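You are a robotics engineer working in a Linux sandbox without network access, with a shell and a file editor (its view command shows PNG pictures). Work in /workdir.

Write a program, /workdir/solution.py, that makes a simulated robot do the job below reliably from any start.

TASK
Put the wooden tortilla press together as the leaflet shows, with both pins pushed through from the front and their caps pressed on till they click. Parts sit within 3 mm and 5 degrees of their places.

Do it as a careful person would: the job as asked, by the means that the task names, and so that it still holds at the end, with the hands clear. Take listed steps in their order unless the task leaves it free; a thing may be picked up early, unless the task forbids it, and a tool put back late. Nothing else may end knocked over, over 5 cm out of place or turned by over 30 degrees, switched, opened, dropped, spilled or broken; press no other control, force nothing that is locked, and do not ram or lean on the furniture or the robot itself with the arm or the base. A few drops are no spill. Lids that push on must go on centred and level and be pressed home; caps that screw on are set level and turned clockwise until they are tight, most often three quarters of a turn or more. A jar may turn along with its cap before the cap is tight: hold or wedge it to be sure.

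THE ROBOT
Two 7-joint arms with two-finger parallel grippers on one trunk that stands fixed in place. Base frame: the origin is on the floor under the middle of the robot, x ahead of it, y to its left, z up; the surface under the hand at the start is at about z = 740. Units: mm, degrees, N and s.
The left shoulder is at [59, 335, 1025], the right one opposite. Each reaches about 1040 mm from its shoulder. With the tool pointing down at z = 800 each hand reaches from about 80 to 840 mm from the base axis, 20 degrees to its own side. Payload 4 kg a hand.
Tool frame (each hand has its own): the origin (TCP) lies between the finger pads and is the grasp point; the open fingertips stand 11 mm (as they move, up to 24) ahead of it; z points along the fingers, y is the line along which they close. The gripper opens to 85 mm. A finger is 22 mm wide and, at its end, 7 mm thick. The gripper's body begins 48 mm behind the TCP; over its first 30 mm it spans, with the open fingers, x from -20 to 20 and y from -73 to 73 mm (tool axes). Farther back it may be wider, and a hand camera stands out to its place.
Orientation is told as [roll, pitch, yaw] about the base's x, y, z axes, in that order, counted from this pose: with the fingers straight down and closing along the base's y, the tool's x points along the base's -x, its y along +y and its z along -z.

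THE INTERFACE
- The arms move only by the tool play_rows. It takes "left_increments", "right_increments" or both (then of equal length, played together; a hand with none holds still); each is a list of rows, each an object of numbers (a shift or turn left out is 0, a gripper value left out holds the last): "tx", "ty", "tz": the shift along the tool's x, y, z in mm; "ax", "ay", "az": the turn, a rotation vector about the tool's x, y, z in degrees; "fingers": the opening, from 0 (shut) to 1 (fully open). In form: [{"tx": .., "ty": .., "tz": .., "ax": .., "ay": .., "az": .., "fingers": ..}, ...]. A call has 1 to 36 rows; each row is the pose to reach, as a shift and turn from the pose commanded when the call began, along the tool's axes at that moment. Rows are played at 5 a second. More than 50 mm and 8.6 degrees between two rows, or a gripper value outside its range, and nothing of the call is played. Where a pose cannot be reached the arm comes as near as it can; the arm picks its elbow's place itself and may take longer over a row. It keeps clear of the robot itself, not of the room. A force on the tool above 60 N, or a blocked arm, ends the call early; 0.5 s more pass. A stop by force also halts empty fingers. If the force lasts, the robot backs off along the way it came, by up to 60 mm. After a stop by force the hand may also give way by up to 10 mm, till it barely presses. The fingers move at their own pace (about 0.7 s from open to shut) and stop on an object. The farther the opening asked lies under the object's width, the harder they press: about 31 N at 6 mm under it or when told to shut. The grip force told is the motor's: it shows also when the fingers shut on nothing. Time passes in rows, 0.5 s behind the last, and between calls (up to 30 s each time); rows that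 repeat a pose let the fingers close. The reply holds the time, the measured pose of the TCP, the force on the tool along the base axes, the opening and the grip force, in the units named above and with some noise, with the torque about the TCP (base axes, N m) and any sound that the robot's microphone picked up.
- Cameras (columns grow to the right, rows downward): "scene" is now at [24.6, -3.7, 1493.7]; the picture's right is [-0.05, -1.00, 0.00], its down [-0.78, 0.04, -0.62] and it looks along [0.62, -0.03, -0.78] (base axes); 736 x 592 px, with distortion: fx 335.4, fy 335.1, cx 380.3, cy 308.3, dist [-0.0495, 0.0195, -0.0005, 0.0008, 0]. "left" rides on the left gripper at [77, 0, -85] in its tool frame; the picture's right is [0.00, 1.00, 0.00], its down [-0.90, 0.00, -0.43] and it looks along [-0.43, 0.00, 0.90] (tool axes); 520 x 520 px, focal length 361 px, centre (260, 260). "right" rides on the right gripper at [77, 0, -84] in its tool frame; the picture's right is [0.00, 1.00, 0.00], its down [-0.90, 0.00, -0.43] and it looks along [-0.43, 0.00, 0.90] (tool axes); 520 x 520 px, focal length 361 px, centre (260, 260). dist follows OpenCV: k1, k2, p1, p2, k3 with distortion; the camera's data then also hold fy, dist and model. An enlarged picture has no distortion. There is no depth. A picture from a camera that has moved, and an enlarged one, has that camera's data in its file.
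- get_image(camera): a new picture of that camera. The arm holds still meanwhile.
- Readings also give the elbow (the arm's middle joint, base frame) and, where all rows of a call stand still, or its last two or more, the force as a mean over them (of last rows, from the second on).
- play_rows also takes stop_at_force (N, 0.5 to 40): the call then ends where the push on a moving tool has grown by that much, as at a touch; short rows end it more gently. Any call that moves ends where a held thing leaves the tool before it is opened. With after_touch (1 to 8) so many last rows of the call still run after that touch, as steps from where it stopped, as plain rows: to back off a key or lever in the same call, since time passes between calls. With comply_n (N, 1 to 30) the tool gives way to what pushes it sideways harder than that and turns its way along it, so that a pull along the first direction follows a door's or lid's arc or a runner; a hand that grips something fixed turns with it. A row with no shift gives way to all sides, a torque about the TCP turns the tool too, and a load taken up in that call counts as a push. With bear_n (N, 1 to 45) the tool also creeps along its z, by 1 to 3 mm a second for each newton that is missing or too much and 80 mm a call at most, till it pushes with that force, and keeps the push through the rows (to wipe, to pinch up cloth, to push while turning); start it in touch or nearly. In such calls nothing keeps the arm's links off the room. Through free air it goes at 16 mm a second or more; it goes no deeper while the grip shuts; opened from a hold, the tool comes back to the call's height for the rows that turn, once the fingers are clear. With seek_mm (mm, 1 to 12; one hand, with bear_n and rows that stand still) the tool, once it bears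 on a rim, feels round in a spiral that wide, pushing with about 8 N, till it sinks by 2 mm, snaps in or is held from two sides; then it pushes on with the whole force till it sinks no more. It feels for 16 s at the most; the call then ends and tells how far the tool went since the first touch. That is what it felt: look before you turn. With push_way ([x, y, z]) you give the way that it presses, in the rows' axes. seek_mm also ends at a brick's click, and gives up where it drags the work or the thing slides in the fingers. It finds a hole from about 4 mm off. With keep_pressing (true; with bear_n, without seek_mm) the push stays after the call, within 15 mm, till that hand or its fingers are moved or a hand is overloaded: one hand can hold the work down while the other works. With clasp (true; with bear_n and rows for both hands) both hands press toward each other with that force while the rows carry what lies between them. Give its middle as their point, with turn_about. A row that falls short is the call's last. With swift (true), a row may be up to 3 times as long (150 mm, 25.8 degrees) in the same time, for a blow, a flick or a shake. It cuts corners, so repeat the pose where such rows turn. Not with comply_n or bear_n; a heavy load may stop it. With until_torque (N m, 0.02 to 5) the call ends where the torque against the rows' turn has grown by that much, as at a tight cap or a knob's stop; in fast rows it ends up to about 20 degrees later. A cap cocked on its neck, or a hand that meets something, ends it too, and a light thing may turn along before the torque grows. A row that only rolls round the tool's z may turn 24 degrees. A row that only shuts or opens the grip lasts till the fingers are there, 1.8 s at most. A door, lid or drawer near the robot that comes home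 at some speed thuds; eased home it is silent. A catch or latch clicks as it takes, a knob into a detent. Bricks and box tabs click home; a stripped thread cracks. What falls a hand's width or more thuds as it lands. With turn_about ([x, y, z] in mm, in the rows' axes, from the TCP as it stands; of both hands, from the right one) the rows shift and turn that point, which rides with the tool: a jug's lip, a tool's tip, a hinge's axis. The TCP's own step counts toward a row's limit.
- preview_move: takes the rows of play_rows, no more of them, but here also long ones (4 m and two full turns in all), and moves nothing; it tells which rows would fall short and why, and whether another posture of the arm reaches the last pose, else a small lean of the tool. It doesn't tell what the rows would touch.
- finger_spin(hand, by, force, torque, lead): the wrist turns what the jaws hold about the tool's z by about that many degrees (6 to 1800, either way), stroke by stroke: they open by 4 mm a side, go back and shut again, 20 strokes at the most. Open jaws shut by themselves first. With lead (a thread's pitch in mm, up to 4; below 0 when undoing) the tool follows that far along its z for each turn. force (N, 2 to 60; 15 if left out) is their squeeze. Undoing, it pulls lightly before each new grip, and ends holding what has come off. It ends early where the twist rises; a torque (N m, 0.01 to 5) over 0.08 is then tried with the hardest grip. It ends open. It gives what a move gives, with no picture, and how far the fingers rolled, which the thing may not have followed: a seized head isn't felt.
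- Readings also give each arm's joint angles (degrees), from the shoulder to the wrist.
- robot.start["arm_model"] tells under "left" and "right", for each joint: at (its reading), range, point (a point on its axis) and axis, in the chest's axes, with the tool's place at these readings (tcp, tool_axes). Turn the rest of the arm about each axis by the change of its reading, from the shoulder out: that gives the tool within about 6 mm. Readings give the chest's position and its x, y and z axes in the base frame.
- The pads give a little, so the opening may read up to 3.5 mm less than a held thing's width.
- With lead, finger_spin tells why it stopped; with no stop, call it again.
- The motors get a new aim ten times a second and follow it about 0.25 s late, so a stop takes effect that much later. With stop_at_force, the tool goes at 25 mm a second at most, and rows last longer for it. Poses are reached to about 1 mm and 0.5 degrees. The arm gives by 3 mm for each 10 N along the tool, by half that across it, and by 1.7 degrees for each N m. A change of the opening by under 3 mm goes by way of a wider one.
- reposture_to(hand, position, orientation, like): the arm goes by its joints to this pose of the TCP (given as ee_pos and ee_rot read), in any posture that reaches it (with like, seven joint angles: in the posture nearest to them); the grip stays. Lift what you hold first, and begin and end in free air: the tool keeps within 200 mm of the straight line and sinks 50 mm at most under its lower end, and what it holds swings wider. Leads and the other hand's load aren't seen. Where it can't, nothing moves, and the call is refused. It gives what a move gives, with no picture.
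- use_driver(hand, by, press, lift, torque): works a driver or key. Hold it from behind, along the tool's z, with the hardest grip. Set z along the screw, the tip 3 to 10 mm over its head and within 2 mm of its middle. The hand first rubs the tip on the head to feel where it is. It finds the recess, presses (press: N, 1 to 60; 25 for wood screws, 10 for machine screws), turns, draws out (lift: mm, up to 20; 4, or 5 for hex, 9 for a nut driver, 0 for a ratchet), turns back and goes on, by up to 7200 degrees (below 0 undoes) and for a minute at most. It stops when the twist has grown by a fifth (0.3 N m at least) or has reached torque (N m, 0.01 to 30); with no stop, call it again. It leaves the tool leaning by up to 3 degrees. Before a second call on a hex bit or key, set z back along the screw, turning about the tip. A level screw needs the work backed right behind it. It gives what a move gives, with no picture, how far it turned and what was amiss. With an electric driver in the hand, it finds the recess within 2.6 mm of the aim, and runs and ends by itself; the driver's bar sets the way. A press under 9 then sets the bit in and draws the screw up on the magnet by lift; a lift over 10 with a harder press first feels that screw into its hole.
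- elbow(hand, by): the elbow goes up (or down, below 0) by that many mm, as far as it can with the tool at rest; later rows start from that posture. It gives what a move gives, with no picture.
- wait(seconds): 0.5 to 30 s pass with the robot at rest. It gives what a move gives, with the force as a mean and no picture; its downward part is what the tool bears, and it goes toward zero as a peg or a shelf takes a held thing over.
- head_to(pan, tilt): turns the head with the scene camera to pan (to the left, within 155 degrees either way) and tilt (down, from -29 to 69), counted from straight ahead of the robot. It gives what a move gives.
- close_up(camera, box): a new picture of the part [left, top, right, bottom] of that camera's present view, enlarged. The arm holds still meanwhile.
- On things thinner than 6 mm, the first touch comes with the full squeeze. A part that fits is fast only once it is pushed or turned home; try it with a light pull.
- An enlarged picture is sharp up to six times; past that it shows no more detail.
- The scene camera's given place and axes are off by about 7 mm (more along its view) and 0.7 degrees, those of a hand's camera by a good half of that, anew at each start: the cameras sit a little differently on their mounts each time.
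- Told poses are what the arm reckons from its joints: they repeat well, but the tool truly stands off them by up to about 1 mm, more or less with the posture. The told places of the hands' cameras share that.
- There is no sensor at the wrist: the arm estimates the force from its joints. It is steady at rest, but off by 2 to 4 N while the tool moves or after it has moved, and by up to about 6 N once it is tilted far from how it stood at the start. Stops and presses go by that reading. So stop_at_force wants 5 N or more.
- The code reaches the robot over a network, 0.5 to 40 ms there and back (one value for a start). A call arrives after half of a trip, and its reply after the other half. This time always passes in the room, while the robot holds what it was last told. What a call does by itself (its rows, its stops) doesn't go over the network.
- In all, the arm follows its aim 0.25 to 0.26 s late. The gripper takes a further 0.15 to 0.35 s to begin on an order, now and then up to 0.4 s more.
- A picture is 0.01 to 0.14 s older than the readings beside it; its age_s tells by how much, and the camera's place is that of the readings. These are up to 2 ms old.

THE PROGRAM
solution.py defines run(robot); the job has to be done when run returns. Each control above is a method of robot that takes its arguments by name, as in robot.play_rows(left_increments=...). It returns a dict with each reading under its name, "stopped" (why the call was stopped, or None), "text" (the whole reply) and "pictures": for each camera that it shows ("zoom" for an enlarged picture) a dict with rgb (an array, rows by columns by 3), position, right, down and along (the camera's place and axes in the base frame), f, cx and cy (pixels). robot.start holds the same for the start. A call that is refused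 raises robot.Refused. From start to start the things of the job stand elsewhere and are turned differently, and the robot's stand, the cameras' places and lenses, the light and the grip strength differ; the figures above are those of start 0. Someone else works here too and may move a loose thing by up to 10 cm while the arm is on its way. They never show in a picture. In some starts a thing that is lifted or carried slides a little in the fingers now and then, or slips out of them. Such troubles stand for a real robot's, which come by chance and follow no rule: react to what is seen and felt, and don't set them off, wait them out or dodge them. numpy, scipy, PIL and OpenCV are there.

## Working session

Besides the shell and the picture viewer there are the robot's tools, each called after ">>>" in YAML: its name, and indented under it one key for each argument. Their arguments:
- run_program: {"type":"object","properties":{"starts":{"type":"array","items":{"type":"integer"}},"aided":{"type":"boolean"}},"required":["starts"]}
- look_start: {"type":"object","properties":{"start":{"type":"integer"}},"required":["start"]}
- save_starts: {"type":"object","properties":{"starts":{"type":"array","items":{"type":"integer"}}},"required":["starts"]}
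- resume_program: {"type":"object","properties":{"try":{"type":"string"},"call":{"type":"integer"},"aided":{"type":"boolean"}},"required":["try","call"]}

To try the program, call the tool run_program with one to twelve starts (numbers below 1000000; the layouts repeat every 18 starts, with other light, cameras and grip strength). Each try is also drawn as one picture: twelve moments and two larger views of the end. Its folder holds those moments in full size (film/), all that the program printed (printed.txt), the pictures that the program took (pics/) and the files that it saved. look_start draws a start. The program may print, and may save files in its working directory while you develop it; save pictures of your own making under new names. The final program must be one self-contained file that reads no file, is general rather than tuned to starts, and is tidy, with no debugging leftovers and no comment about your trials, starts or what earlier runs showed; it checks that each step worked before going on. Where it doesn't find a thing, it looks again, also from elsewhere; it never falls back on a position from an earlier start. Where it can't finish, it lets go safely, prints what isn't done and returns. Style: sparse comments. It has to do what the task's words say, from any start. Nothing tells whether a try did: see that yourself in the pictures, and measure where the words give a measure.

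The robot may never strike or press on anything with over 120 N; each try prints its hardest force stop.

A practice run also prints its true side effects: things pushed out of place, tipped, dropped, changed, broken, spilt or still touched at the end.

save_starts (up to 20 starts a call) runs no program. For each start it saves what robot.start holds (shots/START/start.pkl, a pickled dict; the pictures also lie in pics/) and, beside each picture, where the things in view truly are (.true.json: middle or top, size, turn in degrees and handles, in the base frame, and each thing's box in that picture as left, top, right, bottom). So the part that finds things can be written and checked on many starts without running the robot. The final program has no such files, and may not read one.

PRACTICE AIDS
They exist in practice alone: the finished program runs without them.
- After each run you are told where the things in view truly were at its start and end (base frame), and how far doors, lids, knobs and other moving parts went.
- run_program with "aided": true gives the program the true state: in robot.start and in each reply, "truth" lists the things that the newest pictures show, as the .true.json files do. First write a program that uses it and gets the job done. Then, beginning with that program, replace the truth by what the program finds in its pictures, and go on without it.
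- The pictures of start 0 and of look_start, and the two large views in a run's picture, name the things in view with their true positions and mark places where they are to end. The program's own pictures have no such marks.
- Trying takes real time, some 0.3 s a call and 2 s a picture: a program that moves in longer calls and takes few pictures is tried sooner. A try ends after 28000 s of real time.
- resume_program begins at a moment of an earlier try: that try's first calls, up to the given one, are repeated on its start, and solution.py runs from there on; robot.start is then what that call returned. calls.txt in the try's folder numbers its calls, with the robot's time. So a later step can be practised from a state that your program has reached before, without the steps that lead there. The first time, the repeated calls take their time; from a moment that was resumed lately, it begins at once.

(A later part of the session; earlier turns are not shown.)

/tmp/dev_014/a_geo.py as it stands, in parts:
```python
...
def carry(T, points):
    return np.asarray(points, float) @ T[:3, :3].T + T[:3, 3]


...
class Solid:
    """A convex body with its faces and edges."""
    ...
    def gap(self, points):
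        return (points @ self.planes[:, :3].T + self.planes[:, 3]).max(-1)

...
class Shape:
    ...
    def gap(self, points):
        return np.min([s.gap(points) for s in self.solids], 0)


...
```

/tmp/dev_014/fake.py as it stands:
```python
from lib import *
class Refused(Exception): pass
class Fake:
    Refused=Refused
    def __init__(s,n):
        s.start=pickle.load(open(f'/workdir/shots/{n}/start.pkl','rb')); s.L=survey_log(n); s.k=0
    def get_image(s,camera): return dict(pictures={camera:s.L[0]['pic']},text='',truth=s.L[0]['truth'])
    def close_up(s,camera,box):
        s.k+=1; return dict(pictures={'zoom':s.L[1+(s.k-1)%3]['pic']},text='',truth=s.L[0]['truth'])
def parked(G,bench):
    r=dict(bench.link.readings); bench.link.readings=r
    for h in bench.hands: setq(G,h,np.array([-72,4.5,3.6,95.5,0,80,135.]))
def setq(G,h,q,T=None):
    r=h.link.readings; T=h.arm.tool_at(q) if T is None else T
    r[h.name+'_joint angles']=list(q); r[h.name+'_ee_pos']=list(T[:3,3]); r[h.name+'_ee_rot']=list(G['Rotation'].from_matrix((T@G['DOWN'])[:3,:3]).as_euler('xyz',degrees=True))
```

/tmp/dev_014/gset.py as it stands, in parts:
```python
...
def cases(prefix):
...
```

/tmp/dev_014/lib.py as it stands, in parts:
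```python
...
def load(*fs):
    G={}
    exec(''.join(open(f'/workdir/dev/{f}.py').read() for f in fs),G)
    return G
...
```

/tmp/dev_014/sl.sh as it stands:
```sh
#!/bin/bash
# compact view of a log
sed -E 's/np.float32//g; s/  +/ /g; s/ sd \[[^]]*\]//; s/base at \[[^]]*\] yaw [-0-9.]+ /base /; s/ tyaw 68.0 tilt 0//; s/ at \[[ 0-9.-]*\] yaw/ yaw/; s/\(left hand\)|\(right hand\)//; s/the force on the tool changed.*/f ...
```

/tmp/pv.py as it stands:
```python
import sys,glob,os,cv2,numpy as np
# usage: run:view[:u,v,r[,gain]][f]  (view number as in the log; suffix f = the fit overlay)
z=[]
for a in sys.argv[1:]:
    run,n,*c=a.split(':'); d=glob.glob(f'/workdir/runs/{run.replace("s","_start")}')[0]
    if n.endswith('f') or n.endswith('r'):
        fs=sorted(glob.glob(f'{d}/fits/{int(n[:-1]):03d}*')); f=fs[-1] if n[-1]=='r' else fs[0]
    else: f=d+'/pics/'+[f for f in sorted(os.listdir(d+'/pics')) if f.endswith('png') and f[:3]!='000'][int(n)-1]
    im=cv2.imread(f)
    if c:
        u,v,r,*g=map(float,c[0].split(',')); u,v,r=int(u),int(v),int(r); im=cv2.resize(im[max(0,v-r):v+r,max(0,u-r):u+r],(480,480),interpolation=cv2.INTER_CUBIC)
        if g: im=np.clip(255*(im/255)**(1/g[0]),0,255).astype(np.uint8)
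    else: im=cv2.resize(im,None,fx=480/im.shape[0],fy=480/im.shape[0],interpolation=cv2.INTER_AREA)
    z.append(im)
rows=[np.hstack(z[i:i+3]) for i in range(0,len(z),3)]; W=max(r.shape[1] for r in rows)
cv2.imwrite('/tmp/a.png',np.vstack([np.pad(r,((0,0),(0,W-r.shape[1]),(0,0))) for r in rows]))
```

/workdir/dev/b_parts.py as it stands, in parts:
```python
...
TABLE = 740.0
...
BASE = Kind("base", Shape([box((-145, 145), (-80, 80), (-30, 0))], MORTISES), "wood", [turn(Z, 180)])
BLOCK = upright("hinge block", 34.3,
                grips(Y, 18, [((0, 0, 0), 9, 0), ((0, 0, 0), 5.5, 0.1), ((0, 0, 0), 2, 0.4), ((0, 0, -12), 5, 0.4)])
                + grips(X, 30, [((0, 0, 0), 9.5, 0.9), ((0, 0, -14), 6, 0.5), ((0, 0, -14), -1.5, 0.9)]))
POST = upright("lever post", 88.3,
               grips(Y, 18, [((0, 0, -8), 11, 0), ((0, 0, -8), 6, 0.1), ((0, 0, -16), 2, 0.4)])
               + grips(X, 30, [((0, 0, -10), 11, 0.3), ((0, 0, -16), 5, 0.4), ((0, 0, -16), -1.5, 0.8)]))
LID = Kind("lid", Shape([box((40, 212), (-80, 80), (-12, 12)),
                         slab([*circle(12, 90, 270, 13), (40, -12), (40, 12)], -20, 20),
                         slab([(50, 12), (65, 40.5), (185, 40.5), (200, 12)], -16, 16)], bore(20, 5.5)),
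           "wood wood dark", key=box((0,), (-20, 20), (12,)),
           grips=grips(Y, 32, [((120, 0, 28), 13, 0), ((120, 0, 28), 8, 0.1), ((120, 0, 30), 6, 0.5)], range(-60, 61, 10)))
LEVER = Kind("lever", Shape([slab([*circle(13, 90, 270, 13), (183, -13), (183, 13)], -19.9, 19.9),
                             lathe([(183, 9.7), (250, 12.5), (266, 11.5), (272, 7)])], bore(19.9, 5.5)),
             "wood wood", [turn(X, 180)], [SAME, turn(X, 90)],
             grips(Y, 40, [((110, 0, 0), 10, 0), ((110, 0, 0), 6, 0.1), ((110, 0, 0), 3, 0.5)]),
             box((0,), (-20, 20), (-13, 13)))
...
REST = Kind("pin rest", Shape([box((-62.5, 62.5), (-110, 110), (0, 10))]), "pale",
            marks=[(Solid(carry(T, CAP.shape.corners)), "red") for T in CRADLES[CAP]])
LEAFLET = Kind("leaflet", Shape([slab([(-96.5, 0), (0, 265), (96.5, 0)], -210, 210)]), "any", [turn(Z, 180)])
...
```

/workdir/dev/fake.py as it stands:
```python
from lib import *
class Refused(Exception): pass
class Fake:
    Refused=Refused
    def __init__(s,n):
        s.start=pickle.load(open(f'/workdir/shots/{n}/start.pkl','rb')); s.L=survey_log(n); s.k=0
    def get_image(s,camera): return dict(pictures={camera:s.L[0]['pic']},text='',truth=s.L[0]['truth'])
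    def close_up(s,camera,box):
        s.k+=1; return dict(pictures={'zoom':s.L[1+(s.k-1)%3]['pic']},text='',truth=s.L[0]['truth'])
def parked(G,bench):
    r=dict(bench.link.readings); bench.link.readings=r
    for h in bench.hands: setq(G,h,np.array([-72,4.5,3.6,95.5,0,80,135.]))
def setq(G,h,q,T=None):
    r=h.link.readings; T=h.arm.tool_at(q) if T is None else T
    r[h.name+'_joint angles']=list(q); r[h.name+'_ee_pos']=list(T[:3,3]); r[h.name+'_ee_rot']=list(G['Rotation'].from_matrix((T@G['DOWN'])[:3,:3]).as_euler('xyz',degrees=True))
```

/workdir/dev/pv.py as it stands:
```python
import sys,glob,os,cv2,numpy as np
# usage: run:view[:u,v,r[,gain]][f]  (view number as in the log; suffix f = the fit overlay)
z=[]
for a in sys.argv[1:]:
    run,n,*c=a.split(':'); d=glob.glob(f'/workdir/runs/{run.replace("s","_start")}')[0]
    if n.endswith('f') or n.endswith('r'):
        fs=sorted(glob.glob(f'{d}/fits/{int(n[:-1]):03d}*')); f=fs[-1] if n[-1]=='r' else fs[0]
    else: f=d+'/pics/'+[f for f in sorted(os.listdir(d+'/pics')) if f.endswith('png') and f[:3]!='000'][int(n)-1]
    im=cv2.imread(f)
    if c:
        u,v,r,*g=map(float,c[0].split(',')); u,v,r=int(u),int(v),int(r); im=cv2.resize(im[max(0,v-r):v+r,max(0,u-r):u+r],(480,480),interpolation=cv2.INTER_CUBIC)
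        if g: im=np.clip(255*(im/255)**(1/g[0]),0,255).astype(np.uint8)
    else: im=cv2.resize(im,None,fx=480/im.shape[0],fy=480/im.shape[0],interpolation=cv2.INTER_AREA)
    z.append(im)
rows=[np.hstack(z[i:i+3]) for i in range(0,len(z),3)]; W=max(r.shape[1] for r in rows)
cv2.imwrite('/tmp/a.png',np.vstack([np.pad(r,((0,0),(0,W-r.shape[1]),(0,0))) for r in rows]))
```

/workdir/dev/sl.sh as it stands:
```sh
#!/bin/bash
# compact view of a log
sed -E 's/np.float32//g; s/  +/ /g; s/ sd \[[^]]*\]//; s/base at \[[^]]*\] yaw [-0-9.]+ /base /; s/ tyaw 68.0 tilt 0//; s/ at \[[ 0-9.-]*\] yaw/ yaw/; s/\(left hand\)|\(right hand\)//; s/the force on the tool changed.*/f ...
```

View /tmp/a.png

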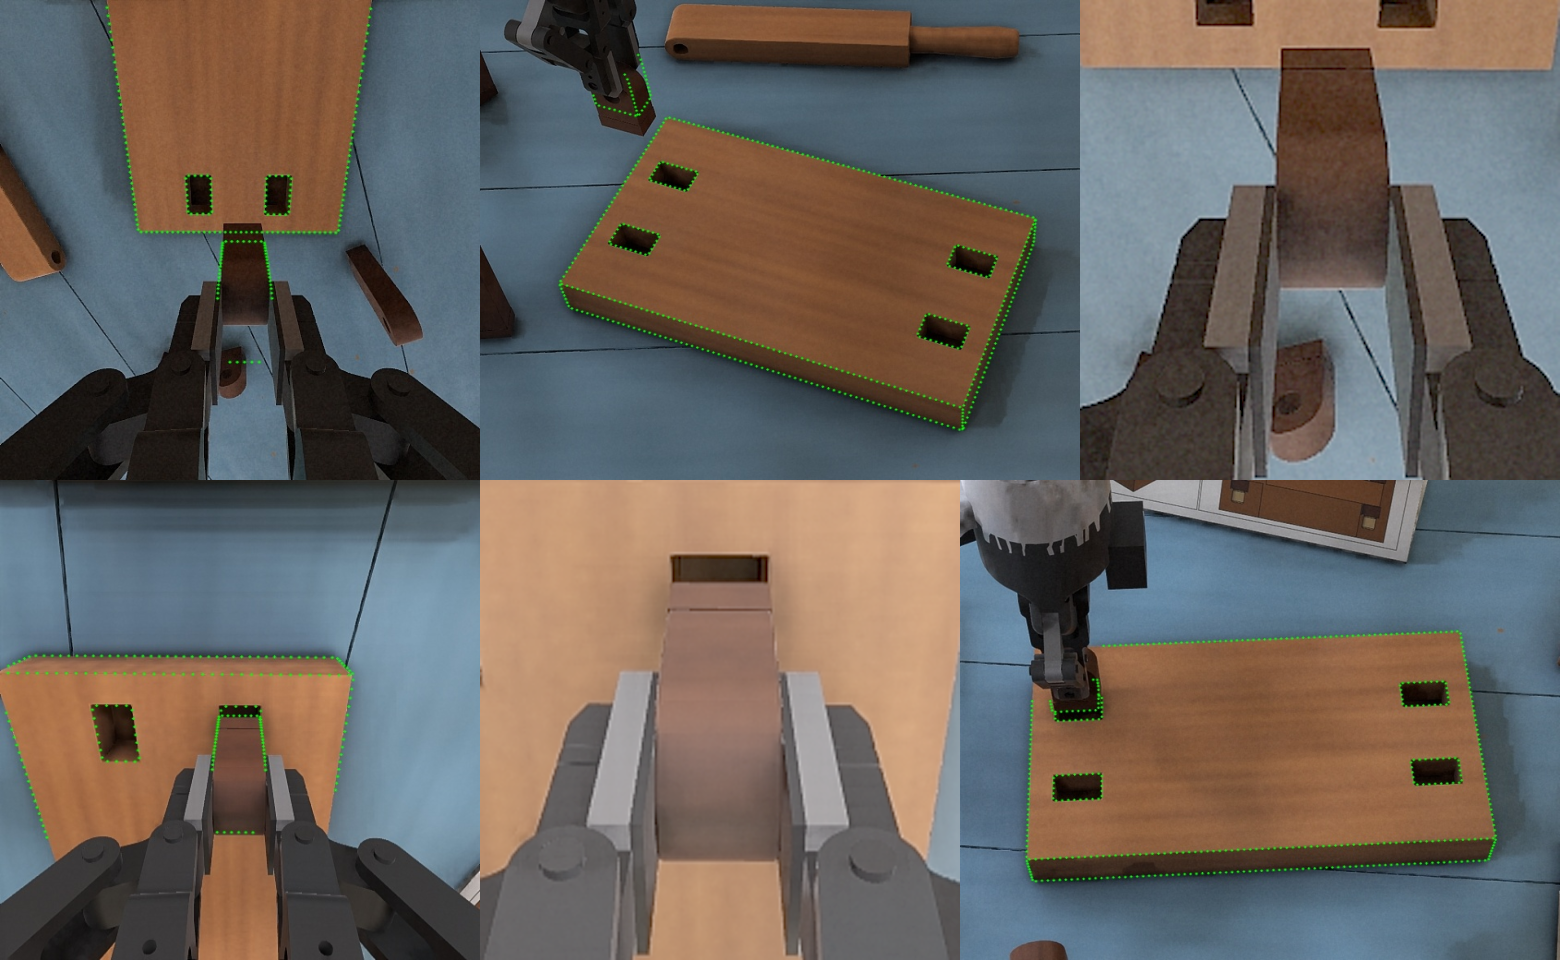

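```bash
cd /workdir; dev/sl.sh runs/015_start13/log.txt > /tmp/l13.txt; grep -n TROUBLE /tmp/l13.txt; grep -n -B7 -m1 TROUBLE /tmp/l13.txt | cut -c1-200; awk '/ADVANCE lever pin/{c++} c==1' /tmp/l13.txt | grep -v -E 'sight|\] fit \[' | cut -c1-170 | head -70
```

```text
57:[67 t144] TROUBLE the hinge block could not be made out in the fingers
274:[346 t703] TROUBLE the lever pin would not go through
340:[441 t911] TROUBLE the cap could not be made out in the fingers
50-[54 t118] PLAN front hinge block left 1.18 tilts 0.01 0.07 grip [0 0 14.71] [-1. 0 -0.] 
51-[59 t127] fit ['left27'] q 1.00 [1.] hinge block yaw 147.4 dx [-0.3 0.7 0 0 0 -3.6] sh 1.00/56 ERR [-0.3 -0.1 -0.4] tyaw -32.0 tilt 0
52-[67 t144] sight [-0.6 0 0. ] shares base:0.79/525 block:0.72/112
53-[67 t144] slid? [ 0.06 0.04 0 -0.02 0.03 0.01] 0.38 0.32 [ 0.47 0.1 -0.27 -0.04 0.18 0.03] 0.42 0.4 False
54-[67 t144] slid far? [ -0.26 0.12 -18.15 0.08 2.26 0 ] 0.5 0.72 False
55-[67 t144] fit rejected ['left28', 'scene29'] q 0.74 [0.75 0.73] base dx [0 0.1 0 0 0 0 ] sh 0.80/525 ERR [-0.4 -0.8 -0.2] tyaw -76.0 tilt 0
56- hinge block yaw 103.7 dx [ 0.1 0 0. 0 0 0. ] sh 0.32/77 ERR [-0.2 -0.9 17.5] tyaw -76.0 tilt 2
57:[67 t144] TROUBLE the hinge block could not be made out in the fingers
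[301 t616] === ADVANCE lever pin real 1261 cpu 92
[301 t616] PLAN lever pin right 1.51 tilts 15.01 15.1 grip [-18.67 0 17.45] [-0.97 0 -0.26] 
[314 t645] slid? [-0.03 0.04 -0.09 -0.03 -0.22 -0.09] 0.61 0.57 [ 0.64 0.01 0.31 -0.01 -0.44 -0.02] 0.67 0.63 False
 pin yaw 13.7 dx [0 0 -0.1 0 -0.2 -0.1] sh 0.57/83 ERR [ 0.1 -0.1 -0.1] tyaw -76.0 tilt 90
[315 t650] go [ 0 -102. 0.] at [ -0.23 -102.14 -0.06] F [-1.84 0.46 1.7 ] False
[317 t650] slid? [ 0.01 -0.12 -0.02 0.08 -0.07 0.23] 0.54 0.54 [ 0.31 -0.08 0.09 0.02 -0.42 0.04] 0.59 0.59 False
[317 t650] slid far? [ 0.05 -0.2 1.98 -0.01 -13.96 -0.14] 0.73 0.73 True
 pin yaw 14.0 dx [ 1.4 -0.2 1.6 0 2. 0.1] sh 0.73/69 ERR [-0.4 -0.7 10.2] tyaw -76.0 tilt 90
[318 t667] go [ 0 -102. 0.] at [ -0.16 -102.76 0.03] F [-0.53 -1.3 3.5 ] False
[319 t669] go [ 0 -84. 0.] at [ -0.09 -86.21 0.27] F [ 1.26 -4.85 2.01] False
[321 t669] slid? [ 0.08 -0.06 0.08 0.01 0.02 0.05] 0.65 0.6 [-0.12 -0.05 0.28 0.01 0.4 0.04] 0.68 0.68 False
 pin yaw 13.9 dx [ 0.1 -0.1 0.1 0 0. 0 ] sh 0.60/80 ERR [ 1.8 -0.6 9.4] tyaw -73.0 tilt 104
[322 t672] go [ -1.6 -97.33 0.09] at [ -1.33 -96.2 0.23] F [0.05 1.75 0.6 ] False
[323 t674] go [ 0 -84. 2.] at [ 0.05 -85.26 2.24] F [ 0.92 -6.25 1.51] False
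[325 t674] slid? [ 0.11 -0.04 0.1 0.01 0.02 0.04] 0.64 0.62 [-0.06 -0.04 0.28 0.01 0.32 0.02] 0.68 0.68 False
 pin yaw 14.9 dx [ 0.1 0 0.1 0 0. 0 ] sh 0.62/80 ERR [1.9 0.2 9.4] tyaw -72.0 tilt 104
[326 t677] go [ -1.4 -96.13 2.11] at [ -1.32 -94.06 2.52] F [ 0.04 0.51 -0.5 ] False
[327 t679] go [ 0 -84. -2.] at [ -0.05 -85.75 -1.37] F [ 0.45 -5.93 2.71] False
[329 t679] slid? [ 0.04 -0.07 0.05 0.02 0.01 0.06] 0.59 0.54 [-0.12 -0.07 0.19 0.01 0.38 0.04] 0.65 0.63 False
 pin yaw 15.4 dx [ 0 -0.1 0 0. 0 0.1] sh 0.54/79 ERR [ 2.6 -0.4 10.1] tyaw -72.0 tilt 104
[330 t682] go [ -0.4 -96.2 -1.43] at [ -0.14 -94.91 -1.57] F [-0.5 1.18 0.6 ] False
[331 t684] go [ 2. -84. 0.] at [ 2.1 -85.62 0.47] F [ 0.43 -5.52 1.91] False
[333 t684] slid? [ 0.02 -0.08 0.02 0.02 0.01 0.07] 0.58 0.62 [-0.03 -0.07 0.08 0.01 0.33 0.04] 0.62 0.66 False
 pin yaw 15.5 dx [ 0 -0.1 0 0. 0 0.1] sh 0.62/80 ERR [ 1.8 -0.4 10. ] tyaw -72.0 tilt 104
[334 t687] go [ 2.11 -96.72 0.37] at [ 1.53 -95.01 0.82] F [0.34 2.3 1.7 ] False
[335 t690] go [ -2. -84. 0.] at [ -2.05 -85.87 0.84] F [ 0.59 -7.44 2.9 ] False
[337 t690] slid? [ 0.12 -0.11 0.09 0.02 0.02 0.12] 0.56 0.56 [-0.02 -0.09 0.16 0.02 0.34 0.09] 0.59 0.6 False
 pin yaw 15.9 dx [ 0.1 -0.1 0.1 0 0. 0.1] sh 0.56/79 ERR [ 2.3 0.4 10.4] tyaw -71.0 tilt 104
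[338 t692] go [ -3.19 -96.52 0.62] at [ -3.55 -95.03 0.19] F [2.75 0.14 0.3 ] False
[339 t695] go [ 0 -84. 4.] at [ 0.37 -85.3 3.61] F [ 0.46 -5.65 1.4 ] False
[341 t695] slid? [ 0.03 -0.05 0.03 0.01 0.01 0.05] 0.65 0.64 [-0.1 -0.05 0.14 0.01 0.27 0.03] 0.67 0.65 False
 pin yaw 16.1 dx [ 0 -0.1 0 0. 0 0.1] sh 0.64/79 ERR [ 2.5 -0.2 10.7] tyaw -71.0 tilt 104
[342 t698] go [ -0.72 -96.05 3.53] at [ -0.8 -94.36 3.5 ] F [ 0.38 -0.84 0.3 ] False
[343 t700] go [ 0 -84. -4.] at [ -0.1 -85.12 -4.21] F [ 1.1 -5.12 2.5 ] False
[345 t700] slid? [ 0.14 -0.11 0.12 0.02 0.03 0.11] 0.48 0.51 [-0.01 -0.14 0.33 0.03 0.52 0.13] 0.65 0.69 True
 pin yaw 15.9 dx [0 -0.1 0.3 0 0.5 0.1] sh 0.69/78 ERR [ 2.4 -0.7 9.7] tyaw -71.0 tilt 105
[346 t703] go [ -0.56 -96.07 -4.88] at [ -0.7 -95.05 -4.39] F [-0.26 1.54 1.4 ] False
[346 t703] TROUBLE the lever pin would not go through
```

```bash
cd /workdir/dev; sed -n 322,342p /tmp/l13.txt | cut -c1-200; grep -o "'[a-z]*[0-9]*', 'scene[0-9]*'" /tmp/l13.txt | tail -1; sed -n 228,236p /tmp/l13.txt | cut -c1-120; cat > /tmp/t2.py <<'E'
from st import *
for s in range(18):
    L,P=pickle.load(open(f'/tmp/w/survey{s}.pkl','rb')); P=P[P[:,2]>TABLE]; S=Solid(np.vstack([P,P-1800*Z]))
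    g=[-S.gap(carry(l,k.shape.middle)[None]*(1,1,0)+TABLE*Z)[0] for l,k in zip(L,(BASE,LID,REST,LEVER,LEAFLET,POST,POST,BLOCK,BLOCK))]
    print(s,P[:,:2].min(0).round(),P[:,:2].max(0).round(),'edge dist',np.round(g))
E
PYTHONPATH=$PYTHONPATH:. python3 /tmp/t2.py
```

```text
 pin yaw 18.3 dx [ 0 0 0 0. 0 -0.1] sh 0.68/50 ERR [-0.7 -0.8 -1.9] tyaw -71.0 tilt 94
[401 t811] sight [-2.3 -0.8 -0.5] shares base:0.58/276 lid:0.65/381 lever:0.63/294 post:0.50/34 post:0.79/71 block:0.45/17 block:0.42/38 pin:0.50/38 pin:0.46/100 cap:0.00/0
[401 t811] fit ['right144', 'scene145'] q 0.62 [0.39 0.71] base dx [ 0.5 -0.5 -0.1 0 0. 0.1] sh 0.69/278 ERR [ 2.1 -0.6 -0.2] tyaw -72.0 tilt 0
 pin yaw 17.9 dx [-0.7 1.9 -0.1 0.1 0 -0.1] sh 0.72/99 ERR [-2.3 -0.6 1.9] tyaw -72.0 tilt 90
[401 t811] VERIFY lever pin [-0.89 -3.91 1.37] 0.12 0.72 99.0
[401 t811] === ADVANCE lever cap real 1742 cpu 160
[406 t818] fit ['right147'] q 0.99 [0.99] cap yaw -3.8 dx [-0.4 -0.6 0 0 0 1.5] sh 0.99/82 ERR [ 0.5 -0.8 -0.2] tyaw -95.0 tilt 90
[413 t833] === ADVANCE lever cap real 1767 cpu 160
[413 t833] PLAN lever cap right 6.79 tilts 0.1 0.0 grip [13.5 0 18.06] [1. 0 0.] via
[416 t845] fit ['right149'] q 0.94 [0.94] cap yaw -2.0 dx [-0.6 -3.6 -0.1 0 0. 1.5] sh 0.94/84 ERR [-0.3 -0.9 0.8] tyaw -93.0 tilt 90
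[427 t872] === ADVANCE lever cap real 1838 cpu 171
[427 t872] PLAN lever cap left 2.95 tilts 14.9 33.15 grip [11.33 0 17.45] [0.97 0 0.26] 
[434 t894] fit ['left151'] q 1.00 [1.] cap yaw -136.0 dx [-0.1 0.3 0 0 0 -1.2] sh 1.00/61 ERR [-0.5 -0.4 0.3] tyaw 135.0 tilt 90
[441 t911] sight [-0.8 0.5 -0.1] shares base:0.69/299 lid:0.76/371 lever:0.65/250 post:0.31/32 post:0.73/71 block:0.50/17 block:0.39/38 pin:0.42/38 pin:0.88/40 cap:0.00/0
[441 t911] slid? [ 0.08 -0.01 -0.05 0 -0.01 0 ] 0.01 0.24 [-0.46 -0.01 -2.07 0 -0.68 0 ] 0.4 0.35 True
[441 t911] slid far? [ 0.91 -0.01 -3.57 0 1.22 0 ] 0.58 0.78 False
[441 t911] fit rejected ['left152', 'scene153'] q 0.66 [0.57 0.68] base dx [0 0 0 0 0 0.] sh 0.69/299 ERR [ 1.3 -0.1 -0.3] tyaw -72.0 tilt 0
 cap yaw 17.5 dx [-0.5 0 -2.1 0 -0.7 0 ] sh 0.35/69 ERR [1.7 0.9 1.6] tyaw -73.0 tilt 92
[441 t911] TROUBLE the cap could not be made out in the fingers
[451 t942] === ADVANCE lever cap real 1945 cpu 188
[451 t942] PLAN lever cap left 3.32 tilts 0.1 45.0 grip [16. 0 18.06] [-1. 0 -0.] 
'left159', 'scene160'
[317 t650] slid far? [ 0.05 -0.2 1.98 -0.01 -13.96 -0.14] 0.73 0.73 True
[317 t650] fit ['right107', 'scene108'] q 0.68 [0.74 0.67] base dx [ 0 -0.2 0.1 0 0 0 ] sh 0.84/232 ERR [ 1.9 -0.7 -0.6]
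 pin yaw 14.0 dx [ 1.4 -0.2 1.6 0 2. 0.1] sh 0.73/69 ERR [-0.4 -0.7 10.2] tyaw -76.0 tilt 90
[318 t667] go [ 0 -102. 0.] at [ -0.16 -102.76 0.03] F [-0.53 -1.3 3.5 ] False
[319 t669] go [ 0 -84. 0.] at [ -0.09 -86.21 0.27] F [ 1.26 -4.85 2.01] False
[321 t669] sight [0. 0.4 0.9] shares base:0.77/239 lid:0.59/302 lever:0.64/210 post:0.20/8 post:0.31/18 block:0.76/17 bl
[321 t669] slid? [ 0.08 -0.06 0.08 0.01 0.02 0.05] 0.65 0.6 [-0.12 -0.05 0.28 0.01 0.4 0.04] 0.68 0.68 False
[321 t669] fit ['right109', 'scene110'] q 0.65 [0.61 0.66] base dx [ 0.1 0.1 0 0 0 0. ] sh 0.74/239 ERR [ 1. -0.3 -0.6] 
 pin yaw 13.9 dx [ 0.1 -0.1 0.1 0 0. 0 ] sh 0.60/80 ERR [ 1.8 -0.6 9.4] tyaw -73.0 tilt 104
0 [ 340. -656.] [1069.  660.] edge dist [210. 244. 122. 293. 109. 175. 313. 299.  97.]
1 [ 327. -668.] [1058.  635.] edge dist [269. 274. 130.  99. 105. 215. 126.  72. 317.]
2 [ 296. -550.] [1040.  761.] edge dist [181. 319. 193. 314. 160. 359. 299. 146.  69.]
3 [ 245. -666.] [969. 652.] edge dist [205. 267. 128. 176. 210. 126. 284. 150. 289.]
4 [ 340. -652.] [1055.  650.] edge dist [306. 242. 137. 202.  98. 185. 230.  49. 147.]
5 [ 385. -707.] [1115.  606.] edge dist [226. 263. 127. 195. 177. 189. 318.  49. 144.]
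6 [ 385. -610.] [1118.  702.] edge dist [241. 322. 107. 350. 107. 237. 291.  90. 117.]
7 [ 246. -751.] [975. 562.] edge dist [255. 335. 130.  35. 213. 113. 251. 154. 191.]
8 [ 379. -649.] [1102.  659.] edge dist [334. 300. 105. 179. 110.  50. 200. 279. 201.]
9 [ 425. -733.] [1177.  595.] edge dist [303. 292. 119. 220. 127. 238.  94. 179. 218.]
10 [ 242. -676.] [972. 637.] edge dist [182. 318. 111. 118. 126. 277. 222. 325. 277.]
11 [ 441. -721.] [1183.  603.] edge dist [212. 296. 130. 204. 159. 170. 315. 107. 228.]
12 [ 329. -716.] [1049.  606.] edge dist [301. 280. 176. 273. 111. 249. 350.  98. 136.]
13 [ 343. -719.] [1084.  612.] edge dist [342. 350. 138. 164. 138. 165.  83. 330.  72.]
14 [ 338. -612.] [1067.  710.] edge dist [243. 266. 114. 204. 178. 224. 342. 158.  77.]
15 [ 233. -650.] [943. 653.] edge dist [243. 293.  88. 218. 119. 287.  48.  39.  85.]
16 [ 236. -649.] [960. 671.] edge dist [225. 333. 109. 196. 185. 271.  36. 290. 210.]
17 [ 294. -693.] [1018.  614.] edge dist [308. 318. 103. 175. 109. 198. 175. 262. 123.]
```

```bash
cd /workdir/dev; python3 pv.py 015s13:107f 015s13:108f 015s13:152f 015s13:153f 015s5:89f 015s5:89r
```

```text
(no output)
```

View /tmp/a.png

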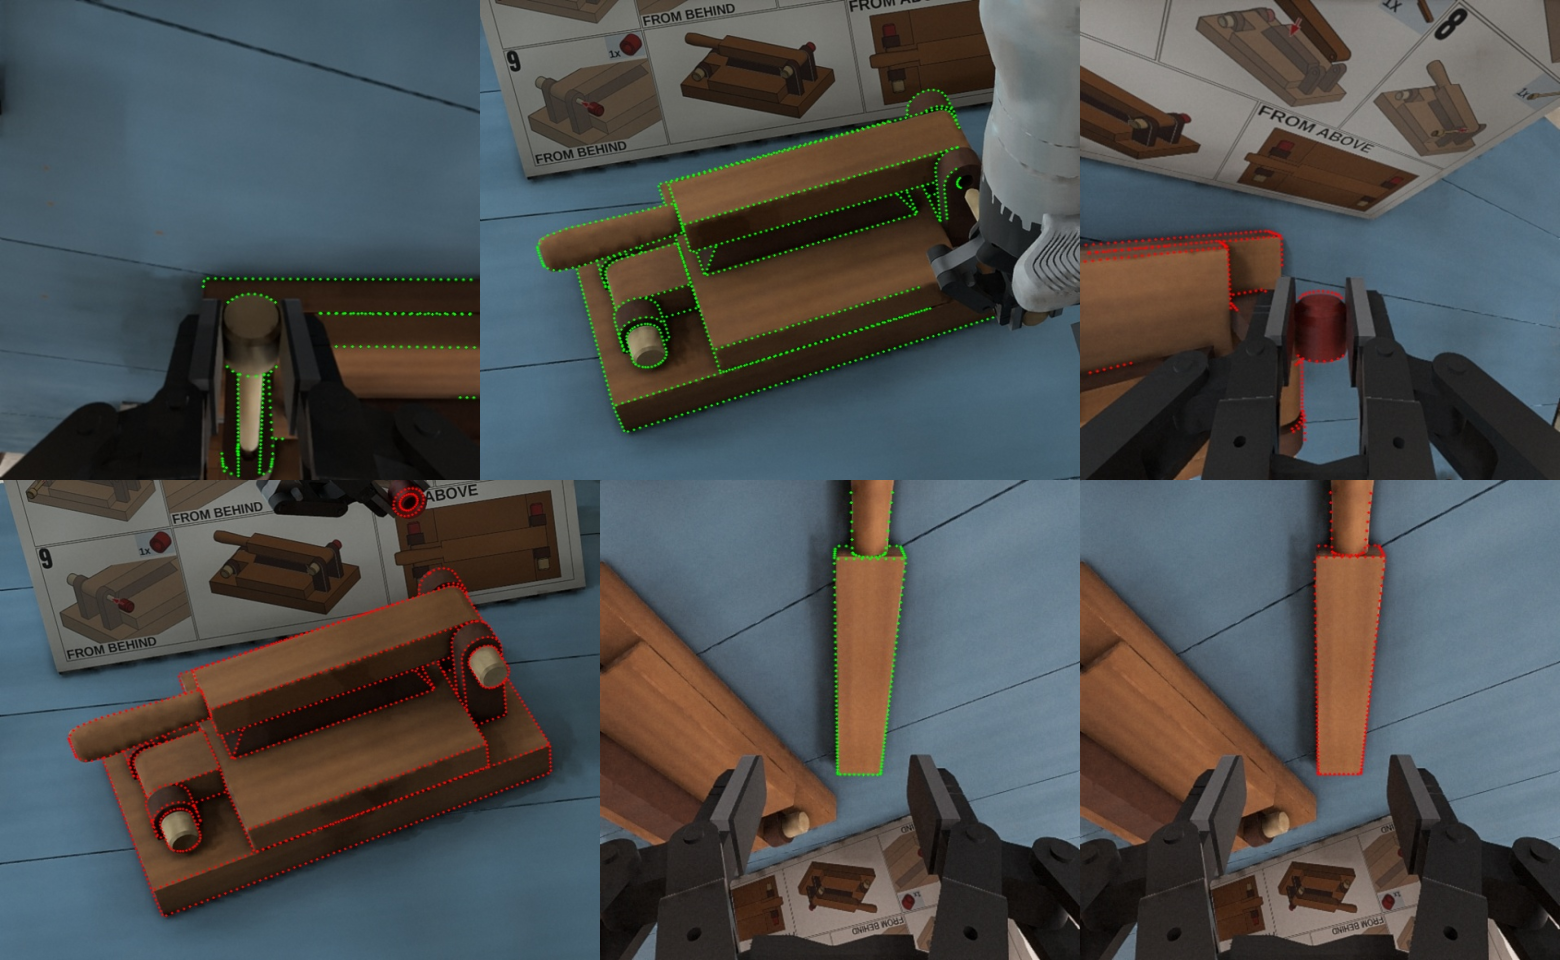

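```bash
cd /workdir/dev; python3 pv.py 015s3:22 015s3:32:260,260,130,1.8 015s10:39:300,420,110,1.8 015s0:21:185,110,70,1.8 015s16:19 015s10:42 ; grep -h -m3 -E "fit \['(left|right)[0-9]+'\].*(post|block)" ../runs/015_start1[2357]/log.txt | cut -c1-100
```

```text
(no output)
```

View /tmp/a.png

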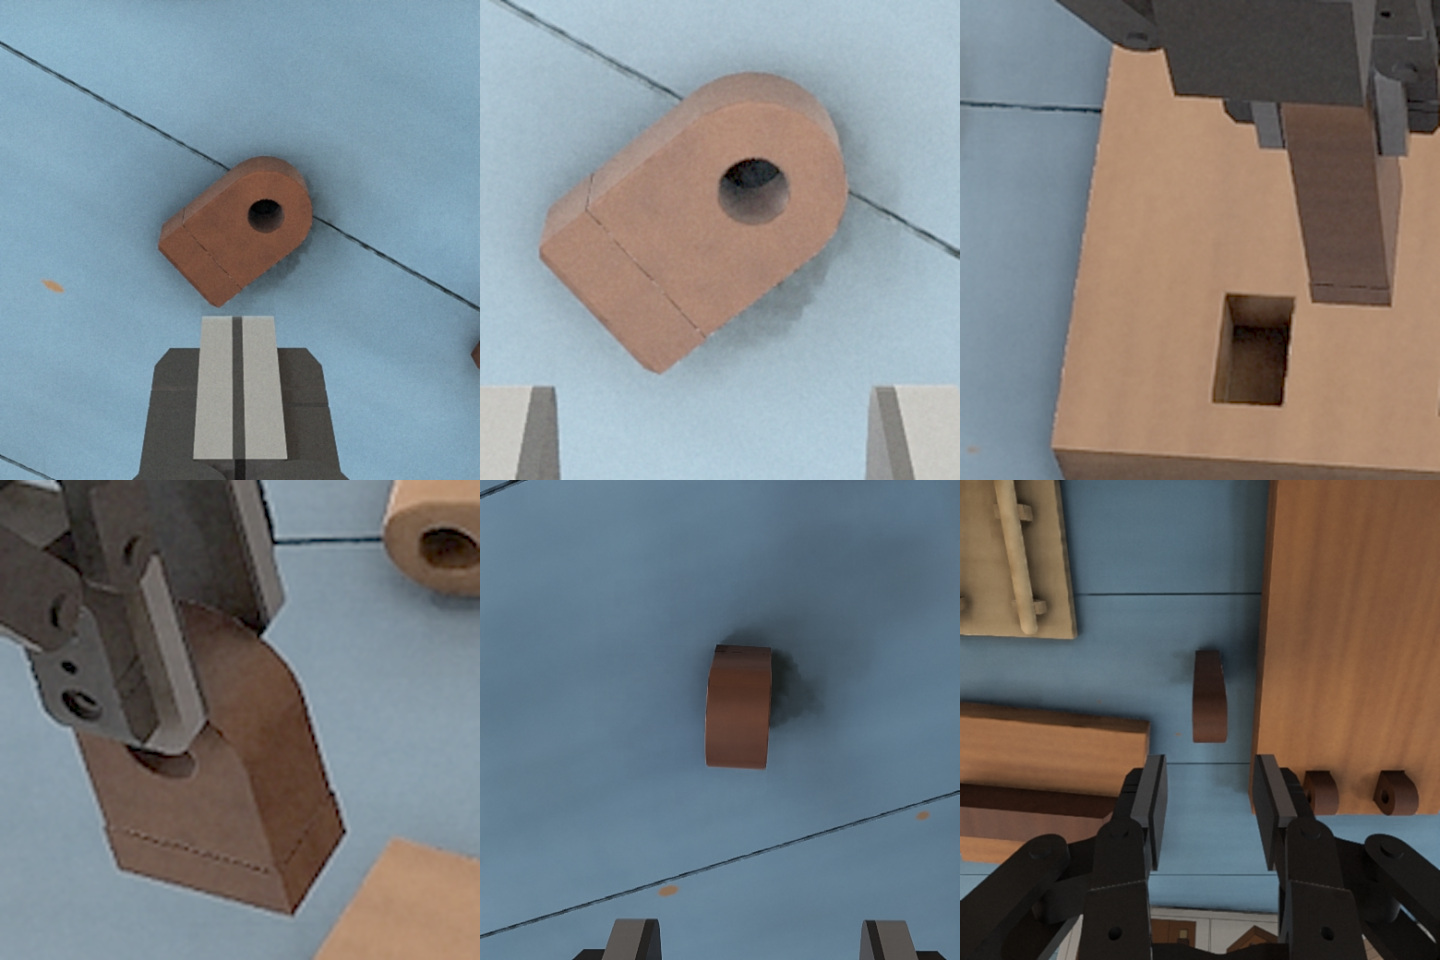

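```bash
cd /workdir/dev; export PYTHONPATH=$PYTHONPATH:.; cat lib.py; cat c_search.py | head -60; cat > /tmp/mk_set.py <<'E'
from gset import *
C=[c for p in ('014','015') for c in cases(p)]
pickle.dump(C,open('/tmp/w/cases.pkl','wb'))
from collections import Counter
print(Counter((c['seat'].split()[-1],g['verify']) for c in C for g in c['g']))
E
python3 /tmp/mk_set.py; python3 - <<'E'
import json,glob
print(open(glob.glob('/workdir/shots/3/pics/*scene*.true.json')[0]).read()[:700])
E
```

```text
import sys,glob,json,pickle,time; sys.path.insert(0,'/workdir/dev')
from tools import *
def load(*fs):
    G={}
    exec(''.join(open(f'/workdir/dev/{f}.py').read() for f in fs),G)
    return G
np.set_printoptions(precision=2,suppress=True,linewidth=200)
def true_pose(G,t):
    shift,turn,Z=G['shift'],G['turn'],G['Z']
    n=t['name'].split()[-1]; M=shift(*t['centre'])@turn(Z,t['yaw'])
    return n,{'base':M@shift(0,0,15),'block':M@shift(0,0,9.4),'post':M@shift(0,0,36.4),'lid':M@shift(-100,0,-14),
      'lever':M@turn(Z,180)@shift(-129.5,0,0),'pin':M@turn(Z,90)@shift(-35,0,0),'cap':M@turn(Z,90)@shift(-10.5,0,0),
      'rest':M@turn(Z,90)@shift(0,0,-10),'leaflet':M@turn(Z,90)@shift(0,0,-133)}[n]
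def survey_log(s): return pickle.load(open(glob.glob(f'/workdir/runs/01[01]_start{s}/log.pkl')[0],'rb'))
def truths(G,s):
    out={}
    for e in survey_log(s):
        for t in e['truth']: out[(t['name'],tuple(t['centre']))]=true_pose(G,t)
    return list(out.values())


# ---------------------------------------------------------------- searching pictures by colour

# Log ratios red/green and green/blue, counted from those of the table.
PAINTS = {"table": (0, 0), "grey": (0.26, 0.17), "pale": (0.40, 0.41), "wood": (0.61, 0.52),
          "dark": (0.60, 0.31), "red": (1.05, 0.25)}
# How much a pixel of each of those colours speaks for a surface of this paint.
EVIDENCE = {"table": (1, -1, -1, -1, -1, -1), "any": (-1, 1, 1, 1, 1, 1), "pale": (-1, -0.4, 1, -0.8, -0.8, -1),
            "wood": (-1, -0.8, -0.4, 1, 0.2, 0), "dark": (-1, -0.5, -0.5, -0.2, 1, 0), "red": (-1, -1, -1, -0.8, 0, 1)}


def chroma(view):
    r, g, b = cv2.split(np.log(cv2.GaussianBlur(view.rgb.astype(np.float32), (0, 0), 0.8) + 4))
    return cv2.merge([r - g, g - b])


def table_colour(view):
    """The colour of the table, taken from the bluest part of the work area."""
    pixels = view.project(box(np.arange(300, 850, 6), np.arange(-500, 500, 6), (TABLE,)))
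    u, v = pixels[view.inside(pixels)].astype(int).T
    colours = chroma(view)[v, u]
    warmth = colours.sum(1)
    return np.median(colours[warmth < np.percentile(warmth, 10) + 0.12], axis=0)


def silhouette(view, bodies, grow=0.0):
    """The pixels that (solid, pose) pairs cover, grown by so many mm."""
    mask = np.zeros(view.rgb.shape[:2], np.uint8)
    for solid, T in bodies:
        points = carry(T, solid.points)
        if ((points - view.pose[:3, 3]) @ view.pose[:3, 2]).max() > 10:
            hull = cv2.convexHull(np.clip(view.project(points), -3000, 3000).round().astype(np.int32))
            cv2.fillConvexPoly(mask, hull, 1)
            if grow:
                cv2.polylines(mask, [hull], True, 1, int(np.clip(2 * grow * view.pixels_per_mm(points).min(), 1, 99)))
    return mask > 0


def solids_of(bodies):
    return [(solid, T) for shape, T in bodies for solid in shape.solids]


def paint_maps(view, white):
    """For each paint, how sure each pixel is to show it, from -1 to 1."""
    colours = chroma(view) - white
    distance = np.stack([((colours - np.float32(paint)) ** 2).sum(2) for paint in PAINTS.values()])
    likely = np.exp((distance.min(0) - distance) / 0.012)
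    maps = dict(zip(EVIDENCE, np.tensordot(list(EVIDENCE.values()), likely / likely.sum(0), 1).astype(np.float32)))
    light = view.tones()[..., 0] / 0.6
    dim = np.clip((np.percentile(light, 70) - light - 0.65) / 0.3, -0.6, 1)
    maps["dark"] += dim * likely[3] / likely.sum(0)
    return maps


def stencils(pieces, T, eye, centre, step, half):
    """Per paint, weights for what the (solid, paint) pieces cover on the level of centre; and for a ring round it."""
    label = np.zeros((2 * half + 1, 2 * half + 1), np.uint8)
    names = list(dict.fromkeys(paint for _, paint in pieces))
    for solid, paint in pieces:
Counter({('pin', False): 250, ('block', False): 131, ('post', False): 79, ('lid', False): 69, ('cap', False): 66, ('lever', False): 53, ('block', True): 46, ('post', True): 38, ('pin', True): 34, ('lid', True): 18, ('lever', True): 16, ('cap', True): 12})
{"time_s": 0.0, "things": [{"name": "wooden press base", "centre": [450.0, -22.0, 755.0], "size": [290.0, 160.0, 30.0], "yaw": -81.0, "tilt": 0, "foot_top_z": [740.0, 770.0], "box": [317, 256, 463, 345]}, {"name": "short hinge block", "centre": [396.0, 311.0, 765.0], "size": [30.0, 18.0, 49.0], "yaw": 158.0, "tilt": 0, "foot_top_z": [740.0, 789.0], "box": [220, 310, 240, 332]}, {"name": "tall lever post", "centre": [682.0, 255.0, 792.0], "size": [30.0, 18.0, 103.0], "yaw": -176.0, "tilt": 0, "foot_top_z": [740.0, 843.0], "box": [260, 191, 279, 228]}, {"name": "short hinge block", "centre": [646.0, 369.0, 765.0], "size": [30.0, 18.0, 49.0], "yaw": -97.0, "tilt": 0, "foot_top_z": [740.0, 789.0
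```

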